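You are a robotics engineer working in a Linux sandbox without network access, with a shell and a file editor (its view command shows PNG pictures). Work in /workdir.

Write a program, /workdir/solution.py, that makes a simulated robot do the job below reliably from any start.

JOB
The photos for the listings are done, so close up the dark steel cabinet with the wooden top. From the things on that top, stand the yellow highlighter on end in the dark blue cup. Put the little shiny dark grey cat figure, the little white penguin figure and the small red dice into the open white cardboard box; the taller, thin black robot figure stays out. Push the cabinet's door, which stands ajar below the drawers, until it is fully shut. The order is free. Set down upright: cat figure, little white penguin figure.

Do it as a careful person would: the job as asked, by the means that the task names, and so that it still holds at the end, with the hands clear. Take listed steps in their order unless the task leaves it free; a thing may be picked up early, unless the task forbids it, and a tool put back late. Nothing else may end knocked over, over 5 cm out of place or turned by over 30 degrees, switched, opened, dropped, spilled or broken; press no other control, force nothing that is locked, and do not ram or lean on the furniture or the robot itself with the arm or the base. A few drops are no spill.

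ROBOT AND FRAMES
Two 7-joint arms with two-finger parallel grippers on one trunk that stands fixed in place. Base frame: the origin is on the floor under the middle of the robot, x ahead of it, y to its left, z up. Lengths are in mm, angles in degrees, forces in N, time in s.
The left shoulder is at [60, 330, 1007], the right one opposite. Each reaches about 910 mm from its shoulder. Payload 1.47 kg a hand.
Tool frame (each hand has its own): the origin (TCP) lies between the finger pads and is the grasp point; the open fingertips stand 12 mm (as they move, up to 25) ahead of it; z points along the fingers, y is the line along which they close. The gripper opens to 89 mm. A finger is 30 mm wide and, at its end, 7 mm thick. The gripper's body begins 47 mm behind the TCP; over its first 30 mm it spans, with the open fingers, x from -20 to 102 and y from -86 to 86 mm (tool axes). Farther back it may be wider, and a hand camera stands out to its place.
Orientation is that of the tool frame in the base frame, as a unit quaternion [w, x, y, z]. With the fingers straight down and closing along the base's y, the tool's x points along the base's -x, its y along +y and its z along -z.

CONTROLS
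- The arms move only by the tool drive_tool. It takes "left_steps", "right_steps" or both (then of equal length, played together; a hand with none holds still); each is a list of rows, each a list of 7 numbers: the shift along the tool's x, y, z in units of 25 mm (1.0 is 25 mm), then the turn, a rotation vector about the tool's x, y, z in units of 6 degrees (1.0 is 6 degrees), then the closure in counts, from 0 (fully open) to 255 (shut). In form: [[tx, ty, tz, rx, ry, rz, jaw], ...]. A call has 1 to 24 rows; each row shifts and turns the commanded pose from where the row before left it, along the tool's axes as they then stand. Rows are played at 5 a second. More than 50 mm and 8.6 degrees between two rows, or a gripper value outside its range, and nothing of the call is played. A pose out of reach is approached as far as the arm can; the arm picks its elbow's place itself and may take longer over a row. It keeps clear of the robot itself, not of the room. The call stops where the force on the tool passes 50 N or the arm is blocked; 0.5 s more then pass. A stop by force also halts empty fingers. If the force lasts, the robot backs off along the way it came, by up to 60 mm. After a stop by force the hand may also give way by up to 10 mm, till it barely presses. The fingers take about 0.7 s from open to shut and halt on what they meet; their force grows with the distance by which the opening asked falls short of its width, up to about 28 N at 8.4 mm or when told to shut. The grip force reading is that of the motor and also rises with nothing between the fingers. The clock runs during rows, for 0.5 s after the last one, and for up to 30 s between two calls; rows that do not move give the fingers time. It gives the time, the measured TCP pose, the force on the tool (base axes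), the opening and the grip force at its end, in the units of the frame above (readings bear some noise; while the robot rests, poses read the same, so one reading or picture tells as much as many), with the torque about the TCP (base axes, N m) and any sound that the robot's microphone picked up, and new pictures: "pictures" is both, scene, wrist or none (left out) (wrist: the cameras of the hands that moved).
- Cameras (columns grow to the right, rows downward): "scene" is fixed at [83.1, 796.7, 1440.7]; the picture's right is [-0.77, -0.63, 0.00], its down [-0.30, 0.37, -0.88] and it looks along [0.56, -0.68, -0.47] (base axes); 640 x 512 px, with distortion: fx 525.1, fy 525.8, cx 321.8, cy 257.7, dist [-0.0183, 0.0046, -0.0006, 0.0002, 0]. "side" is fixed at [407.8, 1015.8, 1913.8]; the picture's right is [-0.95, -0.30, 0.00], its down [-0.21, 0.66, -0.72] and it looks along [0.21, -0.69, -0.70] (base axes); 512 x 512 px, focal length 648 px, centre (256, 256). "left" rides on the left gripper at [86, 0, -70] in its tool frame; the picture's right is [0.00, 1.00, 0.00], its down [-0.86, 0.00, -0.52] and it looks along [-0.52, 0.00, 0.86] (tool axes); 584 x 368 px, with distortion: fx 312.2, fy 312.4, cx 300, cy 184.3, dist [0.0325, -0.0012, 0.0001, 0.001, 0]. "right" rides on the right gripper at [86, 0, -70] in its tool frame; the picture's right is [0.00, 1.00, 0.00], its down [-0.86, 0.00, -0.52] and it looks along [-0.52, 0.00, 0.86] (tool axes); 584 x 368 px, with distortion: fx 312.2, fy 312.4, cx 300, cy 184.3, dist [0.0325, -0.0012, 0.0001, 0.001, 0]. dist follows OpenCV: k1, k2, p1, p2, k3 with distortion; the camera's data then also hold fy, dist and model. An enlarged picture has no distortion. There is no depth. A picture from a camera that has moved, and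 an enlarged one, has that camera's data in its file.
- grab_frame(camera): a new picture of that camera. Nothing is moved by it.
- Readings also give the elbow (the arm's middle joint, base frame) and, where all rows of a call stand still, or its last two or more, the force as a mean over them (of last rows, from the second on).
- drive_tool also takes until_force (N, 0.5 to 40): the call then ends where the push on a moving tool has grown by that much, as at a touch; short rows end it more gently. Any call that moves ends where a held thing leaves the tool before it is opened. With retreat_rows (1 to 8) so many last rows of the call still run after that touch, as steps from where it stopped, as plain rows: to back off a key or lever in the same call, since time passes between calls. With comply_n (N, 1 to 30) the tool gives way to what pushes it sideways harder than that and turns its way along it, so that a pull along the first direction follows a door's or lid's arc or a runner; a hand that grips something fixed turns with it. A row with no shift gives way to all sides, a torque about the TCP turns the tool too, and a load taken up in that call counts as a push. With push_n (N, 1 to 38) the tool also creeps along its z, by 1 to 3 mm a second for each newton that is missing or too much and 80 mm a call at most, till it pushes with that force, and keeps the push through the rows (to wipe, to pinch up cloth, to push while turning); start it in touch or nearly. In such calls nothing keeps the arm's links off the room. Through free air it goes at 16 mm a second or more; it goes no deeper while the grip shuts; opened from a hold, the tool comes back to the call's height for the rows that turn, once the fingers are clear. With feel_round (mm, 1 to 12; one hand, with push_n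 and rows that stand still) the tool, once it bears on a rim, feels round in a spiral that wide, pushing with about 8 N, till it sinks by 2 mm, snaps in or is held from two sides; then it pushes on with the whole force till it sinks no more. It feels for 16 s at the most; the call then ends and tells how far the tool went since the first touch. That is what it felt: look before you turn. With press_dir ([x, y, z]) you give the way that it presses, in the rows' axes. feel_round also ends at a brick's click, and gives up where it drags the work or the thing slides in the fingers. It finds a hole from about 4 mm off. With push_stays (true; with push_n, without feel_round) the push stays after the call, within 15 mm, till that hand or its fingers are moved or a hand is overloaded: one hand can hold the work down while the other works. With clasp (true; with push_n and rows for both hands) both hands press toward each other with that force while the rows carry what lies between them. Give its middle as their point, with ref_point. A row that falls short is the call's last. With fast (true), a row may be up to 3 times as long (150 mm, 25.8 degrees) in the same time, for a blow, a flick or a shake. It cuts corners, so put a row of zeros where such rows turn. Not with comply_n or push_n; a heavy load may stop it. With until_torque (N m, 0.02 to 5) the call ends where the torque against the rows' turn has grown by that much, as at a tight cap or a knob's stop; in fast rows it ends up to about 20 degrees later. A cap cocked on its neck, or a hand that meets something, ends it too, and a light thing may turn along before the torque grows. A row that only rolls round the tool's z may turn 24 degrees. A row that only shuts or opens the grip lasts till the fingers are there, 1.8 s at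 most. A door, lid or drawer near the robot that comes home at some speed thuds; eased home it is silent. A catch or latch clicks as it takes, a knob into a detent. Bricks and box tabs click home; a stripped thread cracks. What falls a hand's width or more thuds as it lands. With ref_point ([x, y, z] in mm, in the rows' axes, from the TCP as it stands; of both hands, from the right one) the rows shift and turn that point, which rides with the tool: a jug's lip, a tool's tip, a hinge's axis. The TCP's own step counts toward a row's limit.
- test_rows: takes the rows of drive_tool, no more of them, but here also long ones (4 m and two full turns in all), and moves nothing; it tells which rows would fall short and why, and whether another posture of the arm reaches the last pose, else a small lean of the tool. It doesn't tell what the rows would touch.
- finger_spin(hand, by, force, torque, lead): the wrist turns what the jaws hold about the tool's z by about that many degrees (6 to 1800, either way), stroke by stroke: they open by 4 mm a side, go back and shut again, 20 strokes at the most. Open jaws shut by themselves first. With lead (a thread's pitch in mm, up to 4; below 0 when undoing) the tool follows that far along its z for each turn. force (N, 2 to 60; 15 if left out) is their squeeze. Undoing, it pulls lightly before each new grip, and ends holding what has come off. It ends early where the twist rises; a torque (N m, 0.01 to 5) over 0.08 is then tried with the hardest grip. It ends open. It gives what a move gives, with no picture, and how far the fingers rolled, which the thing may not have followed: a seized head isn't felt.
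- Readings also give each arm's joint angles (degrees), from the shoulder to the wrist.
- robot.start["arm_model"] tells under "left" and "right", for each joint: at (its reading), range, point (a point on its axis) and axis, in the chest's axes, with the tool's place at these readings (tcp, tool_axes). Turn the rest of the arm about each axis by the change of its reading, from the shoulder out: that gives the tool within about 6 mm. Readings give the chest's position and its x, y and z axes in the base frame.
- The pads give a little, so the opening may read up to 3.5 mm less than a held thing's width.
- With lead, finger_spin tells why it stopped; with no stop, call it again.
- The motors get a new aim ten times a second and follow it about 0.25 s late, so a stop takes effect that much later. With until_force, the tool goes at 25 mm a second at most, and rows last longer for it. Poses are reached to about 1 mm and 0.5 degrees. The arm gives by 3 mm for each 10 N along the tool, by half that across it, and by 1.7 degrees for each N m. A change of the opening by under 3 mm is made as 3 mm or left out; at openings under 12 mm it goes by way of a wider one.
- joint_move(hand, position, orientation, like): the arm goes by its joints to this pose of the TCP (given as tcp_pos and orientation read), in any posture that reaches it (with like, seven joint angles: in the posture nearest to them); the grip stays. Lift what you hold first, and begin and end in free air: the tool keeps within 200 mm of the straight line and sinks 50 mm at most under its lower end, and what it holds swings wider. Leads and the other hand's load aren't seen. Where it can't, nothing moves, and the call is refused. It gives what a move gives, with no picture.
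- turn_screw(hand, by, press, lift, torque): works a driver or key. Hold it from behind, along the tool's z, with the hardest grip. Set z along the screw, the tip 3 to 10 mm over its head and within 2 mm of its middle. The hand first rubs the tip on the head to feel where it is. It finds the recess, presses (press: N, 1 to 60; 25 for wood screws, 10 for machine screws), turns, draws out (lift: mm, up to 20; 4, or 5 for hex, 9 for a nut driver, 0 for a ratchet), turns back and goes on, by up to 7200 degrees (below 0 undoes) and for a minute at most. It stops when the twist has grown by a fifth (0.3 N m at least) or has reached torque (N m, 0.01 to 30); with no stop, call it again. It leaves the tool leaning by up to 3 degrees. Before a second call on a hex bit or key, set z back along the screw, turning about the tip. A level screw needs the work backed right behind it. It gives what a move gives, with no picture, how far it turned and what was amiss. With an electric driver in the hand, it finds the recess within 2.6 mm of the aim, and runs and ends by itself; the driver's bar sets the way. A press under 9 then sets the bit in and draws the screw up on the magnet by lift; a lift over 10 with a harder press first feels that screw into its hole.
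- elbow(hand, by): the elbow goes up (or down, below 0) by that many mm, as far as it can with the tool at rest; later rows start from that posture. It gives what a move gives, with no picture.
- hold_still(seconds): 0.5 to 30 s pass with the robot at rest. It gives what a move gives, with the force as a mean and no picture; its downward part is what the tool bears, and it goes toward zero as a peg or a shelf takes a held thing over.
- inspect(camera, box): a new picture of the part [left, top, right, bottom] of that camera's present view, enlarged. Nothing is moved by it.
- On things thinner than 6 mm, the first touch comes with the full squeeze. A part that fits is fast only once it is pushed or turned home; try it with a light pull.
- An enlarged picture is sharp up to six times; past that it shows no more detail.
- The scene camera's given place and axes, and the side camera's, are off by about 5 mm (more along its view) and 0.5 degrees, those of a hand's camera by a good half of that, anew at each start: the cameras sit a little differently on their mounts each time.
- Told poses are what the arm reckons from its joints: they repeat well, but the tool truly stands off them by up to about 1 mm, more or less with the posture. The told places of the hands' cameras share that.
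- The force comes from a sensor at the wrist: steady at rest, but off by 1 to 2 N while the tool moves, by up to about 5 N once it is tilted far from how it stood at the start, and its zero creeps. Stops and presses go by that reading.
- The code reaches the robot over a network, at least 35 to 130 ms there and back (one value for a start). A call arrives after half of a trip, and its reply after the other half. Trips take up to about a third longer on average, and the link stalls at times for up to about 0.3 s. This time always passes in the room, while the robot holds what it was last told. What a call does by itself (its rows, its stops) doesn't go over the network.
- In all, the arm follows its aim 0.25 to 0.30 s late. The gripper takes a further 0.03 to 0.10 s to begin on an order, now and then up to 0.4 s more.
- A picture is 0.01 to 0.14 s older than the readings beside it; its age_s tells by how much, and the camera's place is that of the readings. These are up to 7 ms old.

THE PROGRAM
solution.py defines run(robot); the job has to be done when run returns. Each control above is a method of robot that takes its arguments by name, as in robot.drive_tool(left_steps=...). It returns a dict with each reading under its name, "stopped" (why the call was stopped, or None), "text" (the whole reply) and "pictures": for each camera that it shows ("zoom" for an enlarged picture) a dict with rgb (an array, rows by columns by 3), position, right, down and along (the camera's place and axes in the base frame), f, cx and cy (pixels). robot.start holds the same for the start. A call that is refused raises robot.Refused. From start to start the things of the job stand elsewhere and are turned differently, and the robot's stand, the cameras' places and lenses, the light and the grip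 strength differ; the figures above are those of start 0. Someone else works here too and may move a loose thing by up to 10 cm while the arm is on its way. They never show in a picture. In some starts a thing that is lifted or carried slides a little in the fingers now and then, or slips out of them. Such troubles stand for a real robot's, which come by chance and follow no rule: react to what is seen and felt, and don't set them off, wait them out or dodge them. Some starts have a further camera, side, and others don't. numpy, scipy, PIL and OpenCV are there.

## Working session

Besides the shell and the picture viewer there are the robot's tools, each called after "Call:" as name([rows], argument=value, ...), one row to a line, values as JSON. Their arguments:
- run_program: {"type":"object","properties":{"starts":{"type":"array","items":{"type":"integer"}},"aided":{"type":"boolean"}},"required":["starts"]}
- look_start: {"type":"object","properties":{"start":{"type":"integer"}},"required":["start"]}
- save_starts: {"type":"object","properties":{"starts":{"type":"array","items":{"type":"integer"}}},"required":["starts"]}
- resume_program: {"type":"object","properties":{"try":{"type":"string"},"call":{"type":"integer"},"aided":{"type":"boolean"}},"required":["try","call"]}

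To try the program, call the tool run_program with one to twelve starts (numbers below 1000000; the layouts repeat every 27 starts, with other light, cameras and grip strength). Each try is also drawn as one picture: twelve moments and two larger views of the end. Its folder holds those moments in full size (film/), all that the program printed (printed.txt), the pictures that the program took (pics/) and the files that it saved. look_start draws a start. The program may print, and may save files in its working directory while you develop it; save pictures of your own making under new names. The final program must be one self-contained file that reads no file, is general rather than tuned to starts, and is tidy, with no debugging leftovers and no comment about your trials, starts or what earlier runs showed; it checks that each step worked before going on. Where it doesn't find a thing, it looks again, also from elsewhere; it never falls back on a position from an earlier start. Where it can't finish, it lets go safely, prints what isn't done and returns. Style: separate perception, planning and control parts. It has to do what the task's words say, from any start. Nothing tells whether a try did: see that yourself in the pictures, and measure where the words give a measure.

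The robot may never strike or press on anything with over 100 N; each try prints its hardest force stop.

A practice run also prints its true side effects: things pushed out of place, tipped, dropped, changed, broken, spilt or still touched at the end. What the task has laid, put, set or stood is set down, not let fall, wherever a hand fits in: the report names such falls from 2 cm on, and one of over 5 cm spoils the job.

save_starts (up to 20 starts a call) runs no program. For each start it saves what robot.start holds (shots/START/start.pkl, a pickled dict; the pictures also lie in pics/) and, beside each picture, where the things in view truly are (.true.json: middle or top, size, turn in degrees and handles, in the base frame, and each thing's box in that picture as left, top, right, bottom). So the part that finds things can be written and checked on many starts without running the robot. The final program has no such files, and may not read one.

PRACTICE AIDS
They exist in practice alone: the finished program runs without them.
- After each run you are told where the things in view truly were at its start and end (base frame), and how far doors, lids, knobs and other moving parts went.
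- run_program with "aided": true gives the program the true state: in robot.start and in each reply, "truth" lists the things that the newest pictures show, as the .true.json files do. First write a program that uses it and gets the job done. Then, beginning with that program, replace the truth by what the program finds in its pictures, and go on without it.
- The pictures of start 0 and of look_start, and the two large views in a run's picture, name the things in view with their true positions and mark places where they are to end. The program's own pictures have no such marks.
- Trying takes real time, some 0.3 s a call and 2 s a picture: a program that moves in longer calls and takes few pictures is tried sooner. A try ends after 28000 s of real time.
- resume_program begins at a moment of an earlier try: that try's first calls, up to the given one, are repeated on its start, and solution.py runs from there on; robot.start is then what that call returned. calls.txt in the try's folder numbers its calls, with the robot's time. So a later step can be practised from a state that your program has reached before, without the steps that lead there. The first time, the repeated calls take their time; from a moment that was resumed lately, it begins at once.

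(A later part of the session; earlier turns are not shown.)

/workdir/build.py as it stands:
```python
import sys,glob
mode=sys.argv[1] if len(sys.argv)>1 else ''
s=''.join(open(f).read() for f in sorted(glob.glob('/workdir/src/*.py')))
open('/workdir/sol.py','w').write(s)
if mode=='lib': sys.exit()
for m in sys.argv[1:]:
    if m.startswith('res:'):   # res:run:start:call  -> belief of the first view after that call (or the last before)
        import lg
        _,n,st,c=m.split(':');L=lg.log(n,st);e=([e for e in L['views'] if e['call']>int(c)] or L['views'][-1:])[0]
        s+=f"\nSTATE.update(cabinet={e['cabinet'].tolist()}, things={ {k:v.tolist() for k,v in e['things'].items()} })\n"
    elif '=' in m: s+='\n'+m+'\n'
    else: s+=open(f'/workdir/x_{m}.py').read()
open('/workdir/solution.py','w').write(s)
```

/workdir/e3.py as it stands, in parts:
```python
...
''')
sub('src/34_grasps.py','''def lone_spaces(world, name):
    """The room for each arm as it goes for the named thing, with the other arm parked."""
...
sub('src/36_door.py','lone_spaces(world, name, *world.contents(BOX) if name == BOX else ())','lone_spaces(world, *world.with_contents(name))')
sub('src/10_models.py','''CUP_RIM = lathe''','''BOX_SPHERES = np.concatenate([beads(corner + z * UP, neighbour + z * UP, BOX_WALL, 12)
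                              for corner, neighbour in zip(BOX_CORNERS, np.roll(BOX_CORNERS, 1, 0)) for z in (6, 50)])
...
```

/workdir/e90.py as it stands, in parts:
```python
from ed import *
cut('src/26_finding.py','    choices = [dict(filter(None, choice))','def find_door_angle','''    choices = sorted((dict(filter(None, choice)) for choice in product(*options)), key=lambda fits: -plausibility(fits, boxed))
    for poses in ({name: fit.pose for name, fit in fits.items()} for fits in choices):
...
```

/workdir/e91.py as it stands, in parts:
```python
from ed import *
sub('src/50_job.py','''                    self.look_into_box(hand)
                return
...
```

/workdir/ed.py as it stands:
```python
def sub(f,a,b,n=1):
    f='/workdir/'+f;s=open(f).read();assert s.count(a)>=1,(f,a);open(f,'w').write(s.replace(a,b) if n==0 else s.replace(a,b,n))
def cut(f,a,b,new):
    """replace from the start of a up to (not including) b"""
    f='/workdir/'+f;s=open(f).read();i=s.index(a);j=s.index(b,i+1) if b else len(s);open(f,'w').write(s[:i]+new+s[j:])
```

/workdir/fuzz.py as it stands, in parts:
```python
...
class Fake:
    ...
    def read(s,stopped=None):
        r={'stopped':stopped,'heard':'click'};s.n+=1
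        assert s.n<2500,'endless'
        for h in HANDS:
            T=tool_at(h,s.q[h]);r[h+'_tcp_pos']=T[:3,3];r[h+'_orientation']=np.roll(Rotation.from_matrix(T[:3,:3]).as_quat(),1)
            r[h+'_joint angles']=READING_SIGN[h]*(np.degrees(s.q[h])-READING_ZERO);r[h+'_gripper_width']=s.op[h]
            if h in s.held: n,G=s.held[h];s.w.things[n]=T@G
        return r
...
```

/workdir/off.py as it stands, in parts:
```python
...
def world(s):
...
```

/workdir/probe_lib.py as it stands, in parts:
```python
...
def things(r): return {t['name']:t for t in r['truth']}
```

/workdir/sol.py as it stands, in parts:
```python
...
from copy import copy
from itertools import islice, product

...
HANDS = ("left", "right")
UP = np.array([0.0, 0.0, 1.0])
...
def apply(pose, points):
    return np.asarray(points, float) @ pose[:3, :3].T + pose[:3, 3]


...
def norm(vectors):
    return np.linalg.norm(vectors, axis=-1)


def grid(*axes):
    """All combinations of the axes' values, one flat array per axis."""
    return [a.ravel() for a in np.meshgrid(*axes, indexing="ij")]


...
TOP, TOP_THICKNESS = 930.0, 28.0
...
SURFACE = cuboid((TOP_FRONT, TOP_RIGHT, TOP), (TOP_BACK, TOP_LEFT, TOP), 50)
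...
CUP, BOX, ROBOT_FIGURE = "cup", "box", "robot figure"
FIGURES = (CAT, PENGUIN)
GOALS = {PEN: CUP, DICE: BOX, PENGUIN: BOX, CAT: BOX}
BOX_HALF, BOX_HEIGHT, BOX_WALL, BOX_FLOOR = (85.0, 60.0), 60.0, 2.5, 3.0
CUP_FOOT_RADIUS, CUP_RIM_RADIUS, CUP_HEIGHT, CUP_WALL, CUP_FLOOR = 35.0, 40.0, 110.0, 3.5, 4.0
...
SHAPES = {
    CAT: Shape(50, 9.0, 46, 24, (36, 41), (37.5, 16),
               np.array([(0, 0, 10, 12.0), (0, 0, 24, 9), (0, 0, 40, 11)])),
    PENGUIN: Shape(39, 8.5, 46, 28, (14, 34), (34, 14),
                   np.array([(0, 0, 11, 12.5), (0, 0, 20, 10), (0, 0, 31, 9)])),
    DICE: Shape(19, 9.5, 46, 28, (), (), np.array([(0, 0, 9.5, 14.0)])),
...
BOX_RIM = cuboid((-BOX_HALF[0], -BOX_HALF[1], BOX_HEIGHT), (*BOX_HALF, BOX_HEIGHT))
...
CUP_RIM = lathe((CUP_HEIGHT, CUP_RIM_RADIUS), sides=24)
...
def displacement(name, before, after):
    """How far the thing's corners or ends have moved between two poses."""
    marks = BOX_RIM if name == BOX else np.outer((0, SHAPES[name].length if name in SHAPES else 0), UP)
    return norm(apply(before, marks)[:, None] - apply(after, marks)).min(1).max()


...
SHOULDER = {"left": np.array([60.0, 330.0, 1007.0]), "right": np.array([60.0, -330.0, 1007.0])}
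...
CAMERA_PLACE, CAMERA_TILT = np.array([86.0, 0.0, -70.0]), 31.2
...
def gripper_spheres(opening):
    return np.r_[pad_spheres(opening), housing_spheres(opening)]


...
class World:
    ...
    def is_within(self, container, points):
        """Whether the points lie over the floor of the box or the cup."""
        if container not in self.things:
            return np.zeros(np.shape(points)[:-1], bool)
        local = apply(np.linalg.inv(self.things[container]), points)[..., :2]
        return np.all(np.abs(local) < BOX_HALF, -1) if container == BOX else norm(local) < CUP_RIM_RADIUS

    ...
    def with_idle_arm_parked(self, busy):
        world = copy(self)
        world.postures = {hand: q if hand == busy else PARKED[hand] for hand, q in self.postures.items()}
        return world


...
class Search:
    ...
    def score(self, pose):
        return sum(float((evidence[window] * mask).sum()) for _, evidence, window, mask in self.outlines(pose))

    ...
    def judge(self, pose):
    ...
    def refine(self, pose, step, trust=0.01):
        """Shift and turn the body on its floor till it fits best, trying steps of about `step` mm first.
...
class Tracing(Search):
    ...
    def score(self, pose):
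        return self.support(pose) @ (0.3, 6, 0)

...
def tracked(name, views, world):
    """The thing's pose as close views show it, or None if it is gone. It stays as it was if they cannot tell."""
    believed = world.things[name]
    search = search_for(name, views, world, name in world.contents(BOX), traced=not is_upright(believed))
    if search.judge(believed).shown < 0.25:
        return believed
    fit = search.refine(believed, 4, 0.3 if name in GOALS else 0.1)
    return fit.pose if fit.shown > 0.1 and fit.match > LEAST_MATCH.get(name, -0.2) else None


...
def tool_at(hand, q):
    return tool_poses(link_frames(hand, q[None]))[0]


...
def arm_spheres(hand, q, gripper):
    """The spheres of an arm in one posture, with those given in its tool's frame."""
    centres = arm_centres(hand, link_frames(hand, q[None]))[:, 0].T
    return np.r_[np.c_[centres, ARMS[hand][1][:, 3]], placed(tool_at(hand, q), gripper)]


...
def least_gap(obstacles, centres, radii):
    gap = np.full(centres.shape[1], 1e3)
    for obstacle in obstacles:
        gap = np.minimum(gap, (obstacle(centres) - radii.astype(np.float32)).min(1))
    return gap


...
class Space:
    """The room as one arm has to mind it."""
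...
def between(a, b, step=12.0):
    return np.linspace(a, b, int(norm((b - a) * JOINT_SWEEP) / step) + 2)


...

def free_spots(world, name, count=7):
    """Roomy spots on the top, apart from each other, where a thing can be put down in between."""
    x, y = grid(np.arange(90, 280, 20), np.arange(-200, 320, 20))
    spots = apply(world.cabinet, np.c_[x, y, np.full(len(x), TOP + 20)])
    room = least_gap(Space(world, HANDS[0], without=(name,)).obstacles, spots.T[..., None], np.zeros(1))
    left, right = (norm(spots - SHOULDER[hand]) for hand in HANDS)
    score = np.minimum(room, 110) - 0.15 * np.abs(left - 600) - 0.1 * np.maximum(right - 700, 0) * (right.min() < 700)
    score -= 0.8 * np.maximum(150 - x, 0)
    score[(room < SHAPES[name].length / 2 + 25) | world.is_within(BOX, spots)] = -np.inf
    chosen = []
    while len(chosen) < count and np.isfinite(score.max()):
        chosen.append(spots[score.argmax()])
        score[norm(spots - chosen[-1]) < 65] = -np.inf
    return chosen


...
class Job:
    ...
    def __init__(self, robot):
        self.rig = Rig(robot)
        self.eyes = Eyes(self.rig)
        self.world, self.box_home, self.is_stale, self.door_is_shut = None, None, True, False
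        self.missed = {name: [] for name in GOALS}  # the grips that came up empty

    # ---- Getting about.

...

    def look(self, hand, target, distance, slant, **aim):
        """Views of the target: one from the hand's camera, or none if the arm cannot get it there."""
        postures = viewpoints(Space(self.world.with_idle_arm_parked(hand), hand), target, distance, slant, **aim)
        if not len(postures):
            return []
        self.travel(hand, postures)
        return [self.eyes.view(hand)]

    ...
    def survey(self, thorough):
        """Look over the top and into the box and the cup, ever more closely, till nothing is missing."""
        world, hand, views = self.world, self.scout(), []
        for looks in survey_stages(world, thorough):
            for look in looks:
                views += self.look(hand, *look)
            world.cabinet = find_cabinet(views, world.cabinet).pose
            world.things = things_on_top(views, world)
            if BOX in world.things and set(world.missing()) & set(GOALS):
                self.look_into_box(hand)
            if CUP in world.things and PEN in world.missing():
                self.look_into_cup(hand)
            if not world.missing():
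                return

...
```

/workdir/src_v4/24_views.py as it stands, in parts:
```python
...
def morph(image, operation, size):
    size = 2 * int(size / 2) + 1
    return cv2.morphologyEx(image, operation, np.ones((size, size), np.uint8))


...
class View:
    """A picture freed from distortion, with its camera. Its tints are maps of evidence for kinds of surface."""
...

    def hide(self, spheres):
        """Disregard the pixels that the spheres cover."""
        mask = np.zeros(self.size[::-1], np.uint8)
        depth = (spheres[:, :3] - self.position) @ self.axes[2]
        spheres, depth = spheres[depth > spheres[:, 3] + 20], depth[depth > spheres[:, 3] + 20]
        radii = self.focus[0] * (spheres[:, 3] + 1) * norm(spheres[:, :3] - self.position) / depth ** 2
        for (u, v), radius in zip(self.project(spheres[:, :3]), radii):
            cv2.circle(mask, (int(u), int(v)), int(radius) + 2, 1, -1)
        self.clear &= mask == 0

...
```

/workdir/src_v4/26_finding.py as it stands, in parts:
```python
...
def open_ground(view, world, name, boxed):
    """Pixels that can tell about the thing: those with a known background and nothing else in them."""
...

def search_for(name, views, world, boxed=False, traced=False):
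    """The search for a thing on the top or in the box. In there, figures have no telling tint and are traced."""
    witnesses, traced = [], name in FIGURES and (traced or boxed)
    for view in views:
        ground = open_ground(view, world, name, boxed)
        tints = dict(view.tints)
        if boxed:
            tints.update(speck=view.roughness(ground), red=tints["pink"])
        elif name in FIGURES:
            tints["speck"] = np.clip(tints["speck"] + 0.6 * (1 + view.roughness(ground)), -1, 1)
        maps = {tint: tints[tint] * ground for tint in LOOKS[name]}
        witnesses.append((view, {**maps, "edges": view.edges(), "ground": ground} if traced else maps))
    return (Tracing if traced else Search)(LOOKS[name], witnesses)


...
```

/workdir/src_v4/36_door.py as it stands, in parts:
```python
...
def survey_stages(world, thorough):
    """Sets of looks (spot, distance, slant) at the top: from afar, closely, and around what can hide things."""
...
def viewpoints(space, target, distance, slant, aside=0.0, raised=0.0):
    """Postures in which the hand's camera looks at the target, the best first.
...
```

View /workdir/v.png

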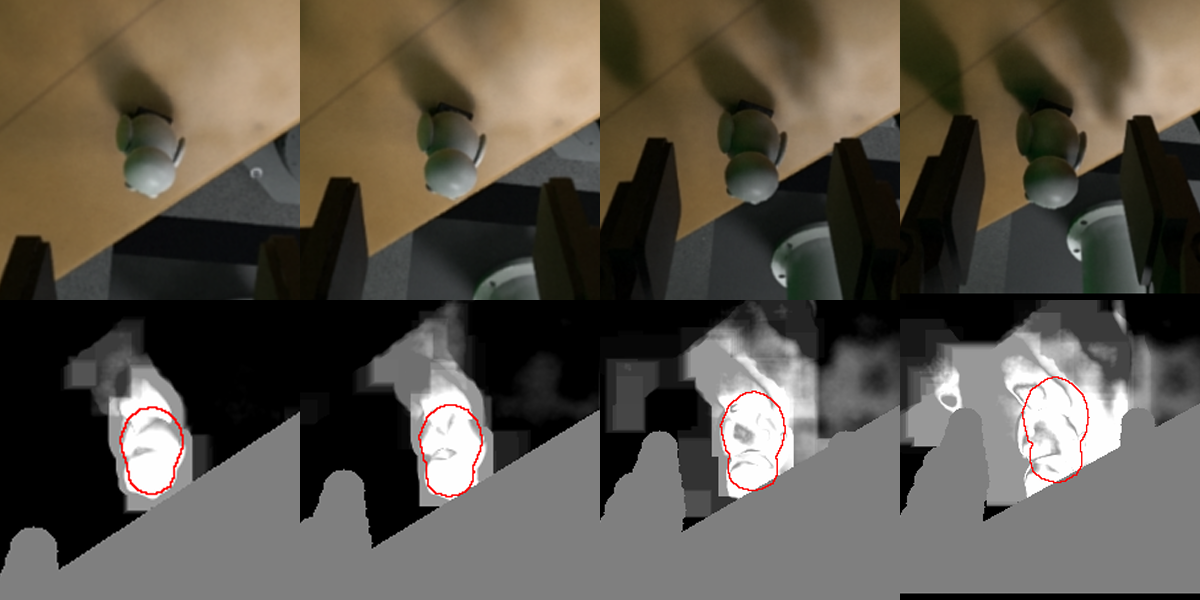

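```bash
cd /workdir && sed -n '/^def survey_stages/,/^def viewpoints/p' src/36_door.py; cat off.py | head -40; cat dev.py | head -30
```

```text
def survey_stages(world, thorough):
    """Sets of looks (spot, distance, slant) at the top: from afar, closely, and around what can hide things."""
    wide = [(apply(world.cabinet, (*xy, TOP)), 420, 25) for xy in ((150, 280), (150, 70), (150, -130))]
    close = [(apply(world.cabinet, (*xy, TOP)), 320, 25)
             for xy in ((130, -180), (330, -60), (110, 60), (330, 230), (110, 300), (230, 540))]
    yield from [wide + close] if thorough else [wide, close]
    sides = np.array([(1, 0, 0), (0, 1, 0), (-1, 0, 0), (0, -1, 0)])
    for name, size in ((CUP, CUP_RIM_RADIUS), (BOX, np.array([*BOX_HALF, 0]))):
        if name in world.things:
            yield [(spot, 280, 10) for spot in apply(world.things[name], sides * (size + 15))]


def viewpoints(space, target, distance, slant, aside=0.0, raised=0.0):
import os,dev,time,sys
from sol import *
np.set_printoptions(precision=1,suppress=True,linewidth=170)
NAMES={CAT:'little cat figure',PENGUIN:'little penguin figure',DICE:'dice',PEN:'highlighter',CUP:'pen cup',BOX:'open white box'}
WIDTH={CAT:15,PENGUIN:16,DICE:19,PEN:16}
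def world(s):
    p,R,a=dev.frame(s);th=dev.truth(s);d=dev.load(s)
    w=World(shift(*p)@turn('z',a),{});w.door_angle=25
    for n,k in NAMES.items():
        t=th.get(k) or th.get({'pen cup':'brush cup','open white box':'open box'}[k]) or dict(top=[260,640,0],yaw=0);c=t.get('centre',t.get('top'))
        w.things[n]=lying_pose(n,c[0],c[1],t['yaw']+180) if n==PEN else shift(c[0],c[1],TOP)@turn('z',t['yaw'])
    w.things[ROBOT_FIGURE]=w.cabinet@shift(291,330,TOP)
    for h in HANDS: w.postures[h]=np.radians(READING_ZERO+READING_SIGN[h]*np.array(d[h+'_joint angles']))
    return w
def tilt(T): return f"{np.degrees(np.arccos(-T[2,2]))*np.sign(T[2,0]+1e-9):.0f}"
def play(w,todo,out):
    todo=list(todo);ok=True
    for it in range(10):
        if not todo: break
        n=todo[0];m=plan_move(w,n)
        if m is None: m=plan_fetch(w,n);out+=['F']*bool(m)
        if m is None:
            u=plan_slide(w,n)
            if u: out+=['N',f"{u.name[:3]} {u.hand[0]} t{tilt(u.way[1])} by {u.travel[:2].round()}"];w=w.slid(u.name,u.travel);continue
        if m is None: out.append(n[:3]+' NONE');todo.pop(0);ok=False;continue
        w=w.with_idle_arm_parked(m.hand);w=w.with_things({k:v for k,v in w.things.items() if k!=n})
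        low=n==PENGUIN and apply(m.grip,(0,0,15))[2]<22
        p=plan_puts(w,m,(24 if low else WIDTH[n])+9,[] if m.rest is None else [m.rest])
        if not len(p.cost): out.append(n[:3]+' NOPUT');todo.pop(0);ok=False;continue
        drop=p.thing[0][2,3]-TOP-3
        out.append(f"{n[:3]} {m.hand[0]}{'' if m.rest is None else '*'} {m.cost:.1f} t{tilt(m.takes.way[0,0])},{tilt(p.way[0,0])}"+(f' d{drop:.0f}' if n==DICE and drop>1 else ''))
        w.things[n]=p.thing[0]
        if m.rest is None: todo.pop(0)
    return w,ok and not todo
ORD={'a':[PEN,DICE,PENGUIN,CAT],'b':[PEN,PENGUIN,CAT,DICE],'c':[PEN,CAT,PENGUIN,DICE]}[os.getenv('ORD','a')]
if __name__=='__main__':
  for s in [int(a) for a in sys.argv[1:]] or range(27):
    out=[];t=time.time();w=world(s);play(w,ORD,out)
    print(s,f"B{norm(w.things[BOX][:3,3]-SHOULDER['left']):.0f}",' | '.join(out),f'{time.time()-t:.0f}s',flush=True)
"""development helpers (not part of the solution)"""
import json,glob,pickle,numpy as np,cv2
from PIL import Image,ImageDraw
def load(s): return pickle.load(open(f'/workdir/shots/{s}/start.pkl','rb'))
def truth(s):
    th={}
    for k in (s%27,s%27+27,s):
        for f in glob.glob(f'/workdir/shots/{k}/pics/*.true.json'):
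            for t in json.load(open(f))['things']: th[t['name']]=t
    return th
def frame(s):
    t=truth(s)['second cabinet door']; p=np.array(t['pivot'],float); h=np.array(t['handles'][0])-p
    a=np.degrees(np.arctan2(h[1],h[0])-np.arctan2(-518,-274)); a=round(a/5)*5
    c,sn=np.cos(np.radians(a)),np.sin(np.radians(a))
    return p,np.array([[c,-sn,0],[sn,c,0],[0,0,1]]),a
def proj(p,P):
    P=np.asarray(P,float)-p['position']
    z=P@p['along']; x=P@p['right']/z; y=P@p['down']/z
    if 'dist' in p and p['dist'] is not None:
        k1,k2,p1,p2,k3=p['dist']; r=x*x+y*y; g=1+k1*r+k2*r*r+k3*r**3
        x,y=x*g+2*p1*x*y+p2*(r+2*x*x), y*g+p1*(r+2*y*y)+2*p2*x*y
    return np.stack([p['f']*x+p['cx'],p.get('fy',p['f'])*y+p['cy']],-1),z
def ray(p,uv):
    uv=np.asarray(uv,float).reshape(-1,1,2)
    K=np.array([[p['f'],0,p['cx']],[0,p.get('fy',p['f']),p['cy']],[0,0,1]])
    n=cv2.undistortPoints(uv,K,np.array(p.get('dist',np.zeros(5)),float)).reshape(-1,2)
    d=n[:,:1]*p['right']+n[:,1:]*p['down']+p['along']
    return d/np.linalg.norm(d,axis=1,keepdims=True)
def warp(p,P):
    uv,z=proj(p,P); uv=uv.astype(np.float32); uv[z<=0]=-10
```

```bash
cd /workdir && python3 - <<'E'
from ed import *
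sub('src/24_views.py','''    def hide(self, spheres):''','''    def shows(self, points, within):
        """Whether each of the points falls on a pixel of the mask."""
        local = (points - self.position) @ self.axes.T
        pixels = local[:, :2] / np.maximum(local[:, 2:], 1) * self.focus + self.centre
        columns, rows = np.clip(pixels + 1, 0, self.size + 1).astype(int).T
        return np.pad(within, 1)[rows, columns]

    def hide(self, spheres):''')
sub('src/26_finding.py','''def search_for(name,''','''def blind_spots(views, world):
    """Spots of the top, outside the box and the cup, where none of the views would show a small figure well."""
    x, y = grid(np.arange(25, 380, 30), np.arange(-275, 460, 30))
    spots = apply(world.cabinet, np.c_[x, y, np.full(len(x), TOP)])
    spots = spots[~world.is_within(BOX, spots) & ~world.is_within(CUP, spots)]
    for view in views:
        ground = morph(open_ground(view, world, None, False).astype(np.uint8), cv2.MORPH_ERODE, 16 * view.scale) > 0
        shown = view.shows(spots + 5 * UP, ground) & view.shows(spots + 30 * UP, ground)
        spots = spots[~shown | (norm(spots - view.position) > 560)]
    return spots


def search_for(name,''')
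cut('src/36_door.py','def survey_stages','def viewpoints','''def survey_stages(world, views, thorough, aside):
    """Sets of looks (spot, distance, slant, aside) at the top.

    They go from afar to closely, then to what the views have not shown so far, and around what can hide things.
    """
    wide = [(apply(world.cabinet, (*xy, TOP)), 420, 25, 0) for xy in ((150, 280), (150, 70), (150, -130))]
    close = [(apply(world.cabinet, (*xy, TOP)), 320, 25, aside)
             for xy in ((130, -180), (330, -60), (110, 60), (330, 230), (110, 300), (230, 540))]
    yield from [wide + close] if thorough else [wide, close]
    yield [(spot, 280, 20, -aside) for spot in islice(cluster_centres(blind_spots(views, world), 90), 5)]
    sides = np.array([(1, 0, 0), (0, 1, 0), (-1, 0, 0), (0, -1, 0)])
    for name, size in ((CUP, CUP_RIM_RADIUS), (BOX, np.array([*BOX_HALF, 0]))):
        if name in world.things:
            yield [(spot, 280, 10, 0) for spot in apply(world.things[name], sides * (size + 15))]


def cluster_centres(spots, radius):
    """Middles of the crowds among the spots, the densest first."""
    while len(spots):
        near = norm(spots[:, None] - spots) < radius
        crowd = near[near.sum(1).argmax()]
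        yield spots[crowd].mean(0)
        spots = spots[~crowd]


''')
E
python3 build.py lib; cat > t75.py <<'E'
from off import *
c,s_=np.cos(np.radians(CAMERA_TILT)),np.sin(np.radians(CAMERA_TILT)); R=np.array([[0,1,0],[-c,0,-s_],[-s_,0,c]])
def fake(w,hand,target,distance,slant,aside,**k):
    q=viewpoints(Space(w.with_idle_arm_parked(hand),hand),target,distance,slant,aside,**k)
    if not len(q): return []
    T=tool_at(hand,q[0]); ax=R@T[:3,:3].T
    v=View(dict(position=apply(T,CAMERA_PLACE),right=ax[0],down=ax[1],along=ax[2],f=312.2,cx=300,cy=184.3,rgb=np.full((368,584,3),128,np.uint8)))
    v.hide(arm_spheres(hand,q[0],gripper_spheres(0))); return [v]
ims=[]
for s in [int(a) for a in sys.argv[2:]]:
    w=world(s); w.things={k:v for k,v in w.things.items() if k in (BOX,CUP,ROBOT_FIGURE)}
    centre=apply(w.cabinet,SURFACE.mean(0)); hand=min(HANDS,key=lambda h:norm(SHOULDER[h]-centre))
    views=[]; im=np.full((400,230,3),255,np.uint8); counts=[]
    for looks,col in zip(survey_stages(w,views,False,int(sys.argv[1])),((200,200,200),(0,160,255),(0,0,255),(0,0,255),(0,0,0))):
        for l in looks: views+=fake(w,hand,*l)
        b=apply(np.linalg.inv(w.cabinet),blind_spots(views,w)); counts.append(len(b))
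        for x,y,_ in b: cv2.circle(im,(int(x/2+15),int((y+300)/2)),6,col,-1)
    for n,parts in ((BOX,BOX_RIM),(CUP,CUP_RIM)):
        P=apply(np.linalg.inv(w.cabinet)@w.things[n],parts); cv2.polylines(im,[cv2.convexHull(np.c_[P[:,0]/2+15,(P[:,1]+300)/2].astype(np.int32))],True,(255,0,0))
    cv2.putText(im,str(s),(2,396),0,0.5,0); ims.append(im); print(s,counts)
cv2.imwrite('v.png',np.vstack([np.hstack(ims[i:i+6]) for i in range(0,len(ims),6)]))
E
OMP_NUM_THREADS=1 python3 t75.py 0 23 0 1 2 3 5 6 9 13 15 16 25
```

```text
23 [64, 49, 36, 33, 28]
0 [58, 46, 27, 24, 21]
1 [58, 45, 30, 29, 27]
2 [66, 39, 24, 23, 23]
3 [47, 37, 31, 30, 29]
5 [43, 32, 28, 28, 28]
6 [70, 48, 41, 39, 38]
9 [51, 38, 33, 28, 27]
13 [51, 45, 34, 28, 26]
15 [71, 55, 52, 47, 41]
16 [58, 44, 29, 28, 27]
25 [77, 46, 32, 27, 26]
```

View /workdir/v.png

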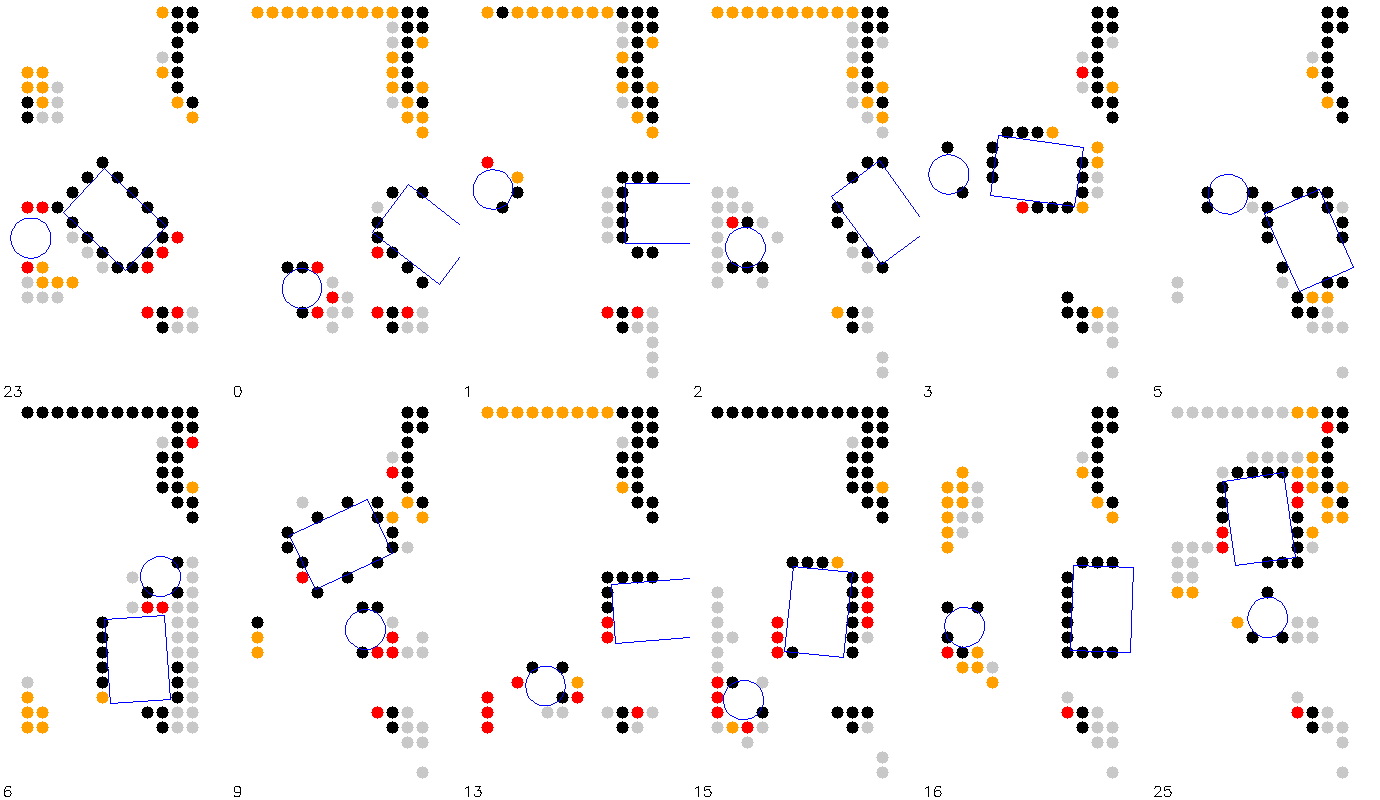

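```bash
cd /workdir && python3 - <<'E'
from ed import *
cut('src/26_finding.py','def blind_spots','def search_for','''def blind_spots(spots, views, world):
    """Those of the spots on the top where none of the views would show a small figure well."""
    for view in views:
        ground = morph(open_ground(view, world, None, False).astype(np.uint8), cv2.MORPH_ERODE, 16 * view.scale) > 0
        shown = view.shows(spots + 5 * UP, ground) & view.shows(spots + 25 * UP, ground)
        spots = spots[~shown | (norm(spots - view.position) > 560)]
    return spots


''')
cut('src/36_door.py','def survey_stages','def cluster_centres','''def survey_stages(world, views, thorough, aside):
    """Sets of looks at the top, each with the arguments of `viewpoints`.

    They go from afar to closely, then to what the views have not shown so far, and around what can hide things.
    """
    wide = [(apply(world.cabinet, (*xy, TOP)), 420, 25) for xy in ((150, 280), (150, 70), (150, -130))]
    close = [(apply(world.cabinet, (*xy, TOP)), 320, 25, aside)
             for xy in ((130, -180), (330, -60), (110, 60), (330, 230), (110, 300), (230, 540))]
    yield from [wide + close] if thorough else [wide, close]
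    spots, room = top_spots(world, np.arange(25, 380, 30), np.arange(-275, 460, 30))
    unseen = blind_spots(spots[room > 32] - 20 * UP, views, world)
    yield [(spot, 260, 20, -aside, 9) for spot in islice(cluster_centres(unseen, 80), 6)]
    sides = np.array([(1, 0, 0), (0, 1, 0), (-1, 0, 0), (0, -1, 0)])
    for name, size in ((CUP, CUP_RIM_RADIUS), (BOX, np.array([*BOX_HALF, 0]))):
        if name in world.things:
            yield [(spot, 280, 10) for spot in apply(world.things[name], sides * (size + 15))]


''')
sub('src/36_door.py','''    spots, room = top_spots(world, np.arange(25, 380, 30), np.arange(-275, 460, 30))
    unseen = blind_spots(spots[room > 32] - 20 * UP, views, world)
''','''    spots, room = top_spots(world, np.arange(25, 380, 30), np.arange(-275, 460, 30))
    unseen = blind_spots(spots[room > 32], views, world)
''')
cut('src/34_grasps.py','def free_spots','    left, right = (norm(spots','''def top_spots(world, inward, leftward, without=()):
    """A grid of spots on the top, and the room around each; none has any in the box or the cup."""
    x, y = grid(inward, leftward)
    spots = apply(world.cabinet, np.c_[x, y, np.full(len(x), TOP)])
    room = least_gap(Space(world, HANDS[0], without).obstacles, (spots + 20 * UP).T[..., None], np.zeros(1))
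    return spots, room * ~(world.is_within(BOX, spots) | world.is_within(CUP, spots))


def free_spots(world, name, count=7):
    """Roomy spots on the top, apart from each other, where a thing can be put down in between."""
    spots, room = top_spots(world, np.arange(90, 280, 20), np.arange(-200, 320, 20), without=(name,))
''')
sub('src/34_grasps.py','''    score -= 0.8 * np.maximum(150 - x, 0)
    score[(room < SHAPES[name].length / 2 + 25) | world.is_within(BOX, spots)] = -np.inf
''','''    score -= 0.8 * np.maximum(150 - apply(np.linalg.inv(world.cabinet), spots)[:, 0], 0)
    score[room < SHAPES[name].length / 2 + 25] = -np.inf
''')
sub('src/50_job.py','''    def look(self, hand, target, distance, slant, **aim):
        """Views of the target: one from the hand's camera, or none if the arm cannot get it there."""
        postures = viewpoints(Space(self.world.with_idle_arm_parked(hand), hand), target, distance, slant, **aim)
''','''    def look(self, hand, target, distance, slant, aside=0.0, raised=0.0):
        """Views of the target: one from the hand's camera, or none if the arm cannot get it there."""
        space = Space(self.world.with_idle_arm_parked(hand), hand)
        postures = viewpoints(space, target, distance, slant, aside, raised)
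''')
sub('src/36_door.py','def viewpoints(space, target, distance, slant, aside=0.0, raised=0.0):','def viewpoints(space, target, distance, slant, aside, raised):')
sub('src/36_door.py','each with the arguments of `viewpoints`.','each a spot and how to look at it, as `viewpoints` has it.')
sub('src/50_job.py','for looks in survey_stages(world, thorough):\n','for looks in filter(None, survey_stages(world, views, thorough, next(self.asides))):\n')
sub('src/50_job.py','''  # the grips that came up empty
''','''  # the grips that came up empty
        self.asides = cycle((0, 40, -40))  # so that a survey does not repeat the looks of the one before
''')
sub('src/10_models.py','import islice, product','import cycle, islice, product')
sub('src/28_eyes.py','''    if search.judge(believed).shown < 0.25:
        return believed
    fit = search.refine(believed, 4, 0.3 if name in GOALS else 0.1)
''','''    before = search.judge(believed)
    if before.shown < 0.25:
        return believed
    fit = search.refine(believed, 4, 0.3 if name in GOALS else 0.1)
    if name in FIGURES and before.match > max(0.9, fit.match - 0.02) and displacement(name, believed, fit.pose) > 5:
        return believed  # nothing speaks against it; the fit has strayed into shade or sheen
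''')
s=open('t75.py').read()
s=s.replace("def fake(w,hand,target,distance,slant,aside,**k):","def fake(w,hand,target,distance,slant,aside=0,raised=0):").replace("slant,aside,**k)","slant,aside,raised)")
s=s.replace("blind_spots(views,w))","blind_spots((lambda s,r:s[r>32])(*top_spots(w,np.arange(25, 380, 30), np.arange(-275, 460, 30))),views,w))").replace("counts.append(len(b))","counts.append((len(looks),len(b)))")
open('t75.py','w').write(s)
E
python3 build.py lib; awk 'length>120' sol.py; sed -n '/^def free_spots/,/^def lying_rests/p' sol.py; for a in 0 40 -40; do OMP_NUM_THREADS=1 python3 t75.py $a 23 0 1 2 3 5 6 9 13 15 16 25 | tr '\n' ' ' | sed 's/, /,/g'; echo; done
```

```text
def free_spots(world, name, count=7):
    """Roomy spots on the top, apart from each other, where a thing can be put down in between."""
    spots, room = top_spots(world, np.arange(90, 280, 20), np.arange(-200, 320, 20), without=(name,))
    left, right = (norm(spots - SHOULDER[hand]) for hand in HANDS)
    score = np.minimum(room, 110) - 0.15 * np.abs(left - 600) - 0.1 * np.maximum(right - 700, 0) * (right.min() < 700)
    score -= 0.8 * np.maximum(150 - apply(np.linalg.inv(world.cabinet), spots)[:, 0], 0)
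    score[room < SHAPES[name].length / 2 + 25] = -np.inf
    chosen = []
    while len(chosen) < count and np.isfinite(score.max()):
        chosen.append(spots[score.argmax()])
        score[norm(spots - chosen[-1]) < 65] = -np.inf
    return chosen


def lying_rests(world, name):
23 [(3,20),(6,10),(2,0),(4,0),(4,0)] 0 [(3,10),(6,0),(0,0),(4,0),(4,0)] 1 [(3,11),(6,0),(0,0),(4,0),(4,0)] 2 [(3,14),(6,0),(0,0),(4,0),(4,0)] 3 [(3,7),(6,1),(1,0),(4,0),(4,0)] 5 [(3,4),(6,0),(0,0),(4,0),(4,0)] 6 [(3,17),(6,5),(1,0),(4,0),(4,0)] 9 [(3,13),(6,4),(2,0),(4,0),(4,0)] 13 [(3,5),(6,4),(2,0),(4,0),(4,0)] 15 [(3,14),(6,3),(1,0),(4,0),(4,0)] 16 [(3,21),(6,11),(3,0),(4,0),(4,0)] 25 [(3,20),(6,3),(2,0),(4,0),(4,0)] 
23 [(3,20),(6,4),(1,0),(4,0),(4,0)] 0 [(3,10),(6,2),(1,0),(4,0),(4,0)] 1 [(3,11),(6,0),(0,0),(4,0),(4,0)] 2 [(3,14),(6,0),(0,0),(4,0),(4,0)] 3 [(3,7),(6,2),(1,0),(4,0),(4,0)] 5 [(3,4),(6,0),(0,0),(4,0),(4,0)] 6 [(3,17),(6,0),(0,0),(4,0),(4,0)] 9 [(3,13),(6,1),(1,0),(4,0),(4,0)] 13 [(3,5),(6,1),(1,0),(4,0),(4,0)] 15 [(3,14),(6,3),(1,0),(4,0),(4,0)] 16 [(3,21),(6,6),(2,0),(4,0),(4,0)] 25 [(3,20),(6,1),(1,0),(4,0),(4,0)] 
23 [(3,20),(6,3),(1,0),(4,0),(4,0)] 0 [(3,10),(6,0),(0,0),(4,0),(4,0)] 1 [(3,11),(6,0),(0,0),(4,0),(4,0)] 2 [(3,14),(6,3),(2,0),(4,0),(4,0)] 3 [(3,7),(6,1),(1,0),(4,0),(4,0)] 5 [(3,4),(6,0),(0,0),(4,0),(4,0)] 6 [(3,17),(6,3),(1,0),(4,0),(4,0)] 9 [(3,13),(6,0),(0,0),(4,0),(4,0)] 13 [(3,5),(6,2),(1,0),(4,0),(4,0)] 15 [(3,14),(6,1),(1,0),(4,0),(4,0)] 16 [(3,21),(6,0),(0,0),(4,0),(4,0)] 25 [(3,20),(6,4),(3,0),(4,0),(4,0)] 
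```

View /workdir/v.png

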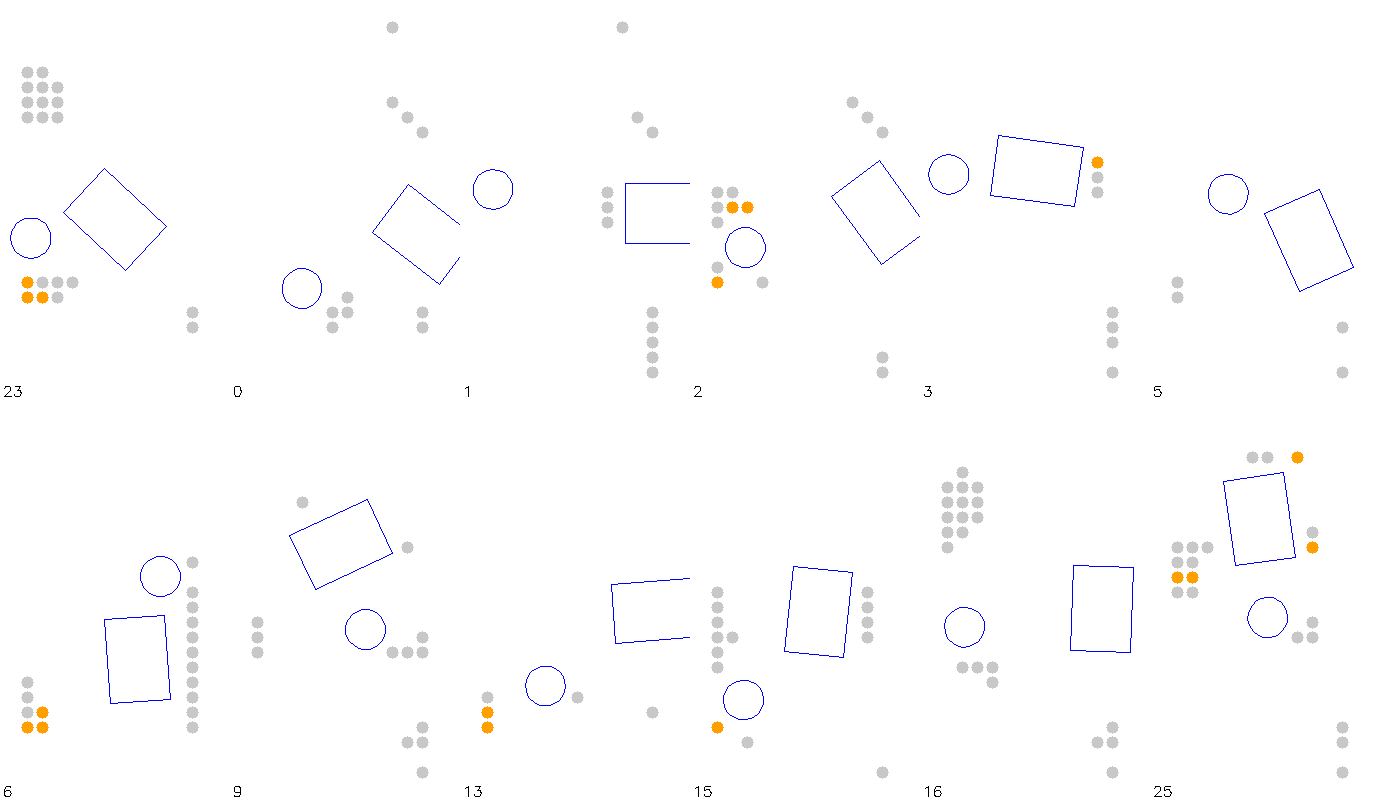

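```bash
cd /workdir && python3 build.py lib && (time OMP_NUM_THREADS=1 timeout 550 python3 off.py 2>&1 | tail -35)
```

```text
0 B860 hig l 3.6 t60,-18 | dic l 3.1 t41,41 d12 | pen l 2.4 t48,48 | cat l 1.3 t48,48 6s
1 B897 hig l 4.0 t60,-18 | dic l 4.1 t48,48 d17 | pen l 3.1 t55,55 | cat l 2.2 t41,41 4s
2 B598 hig l 3.3 t48,-30 | dic l 0.0 t0,0 | pen l 0.0 t0,0 | cat l 0.0 t0,0 5s
3 B547 hig l 2.7 t60,-14 | dic l 0.1 t25,25 | pen l 0.0 t0,0 | cat l 0.0 t15,15 5s
4 B788 hig l 5.6 t48,-34 | dic l 0.6 t25,25 | pen l 0.7 t41,41 | cat l 0.5 t48,48 11s
5 B614 hig l 4.9 t-38,28 | dic l 0.2 t0,0 | pen l 0.0 t0,0 | cat l 0.0 t0,0 6s
6 B786 hig r 9.1 t-38,44 | dic l 0.3 t34,34 | pen l 1.0 t55,55 | cat r 1.0 t41,41 12s
7 B858 hig l 2.5 t60,-14 | dic l 7.3 t41,41 d12 | pen l 3.4 t48,48 | cat l 1.0 t41,41 6s
8 B857 hig l 2.1 t60,-14 | dic l 2.4 t34,34 d6 | pen r 1.6 t48,48 | cat l 0.5 t41,41 8s
9 B482 hig l 4.5 t-38,28 | dic l 2.1 t15,15 | pen l 0.0 t0,0 | cat l 0.0 t15,15 4s
10 B825 hig r 3.3 t60,-18 | dic l 1.6 t34,34 d6 | pen r 3.4 t55,55 | cat l 0.3 t34,34 9s
11 B789 hig l 2.1 t60,-14 | dic r 3.2 t41,41 d12 | pen l 0.8 t48,48 | cat l 0.8 t48,48 11s
12 B836 hig r 3.2 t60,-14 | dic l 2.8 t41,41 | pen l 1.1 t48,48 | cat r 0.8 t41,41 8s
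13 B897 hig l 3.6 t60,-18 | dic l 4.6 t48,48 d17 | pen l 2.8 t48,48 | cat r* 5.9 t34,34 | cat l 2.7 t41,41 4s
14 B855 hig l 3.6 t60,-18 | dic l 4.3 t41,41 d12 | pen l 1.3 t41,41 | cat l 3.3 t55,55 6s
15 B804 hig r 5.2 t60,-26 | dic r 0.5 t34,34 | pen r 0.6 t34,34 | cat r 0.3 t41,41 15s
16 B630 hig l 4.1 t48,-30 | dic l 0.5 t15,15 | pen l 0.0 t15,15 | cat l 0.0 t0,0 5s
17 B869 hig l 6.2 t-38,28 | dic l 4.5 t41,41 d12 | pen l 3.8 t41,41 | cat l 2.6 t41,41 5s
18 B858 hig l 2.1 t60,-14 | dic l 3.0 t48,48 d6 | pen l 1.6 t48,48 | cat l 0.9 t48,48 6s
19 B876 hig l 3.0 t60,-22 | dic l 3.2 t41,41 d12 | pen l 1.8 t41,41 | cat l 1.4 t55,55 4s
20 B610 hig l 3.7 t48,-30 | dic l 0.0 t0,0 | pen l 0.2 t25,25 | cat l 0.0 t0,0 5s
21 B883 hig l 4.0 t60,-18 | dic r* 7.5 t41,41 | dic l 4.2 t41,41 d17 | pen l 3.8 t48,48 | cat l 2.0 t41,41 6s
22 B871 hig l 2.1 t60,-14 | dic l 3.8 t48,48 d17 | pen l 2.7 t41,41 | cat l 2.4 t55,55 5s
23 B503 hig l* 5.1 t-20,-20 | hig l 2.1 t60,-14 | dic l 0.0 t0,0 | pen l 0.0 t0,0 | cat l 0.0 t0,0 7s
24 B816 hig l 10.7 t36,-31 | dic l 1.2 t34,34 | pen l 0.9 t41,41 | cat l 0.5 t48,48 8s
25 B577 hig l* 5.1 t0,0 | hig l 2.1 t60,-14 | dic l 0.1 t25,25 | pen l 0.0 t0,0 | cat l 0.0 t15,15 6s
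26 B729 hig l 3.6 t60,-18 | dic l 0.1 t25,25 | pen l 1.3 t55,55 | cat l 0.3 t34,34 5s
real	2m59.462s
user	2m49.582s
sys	0m9.826s
```

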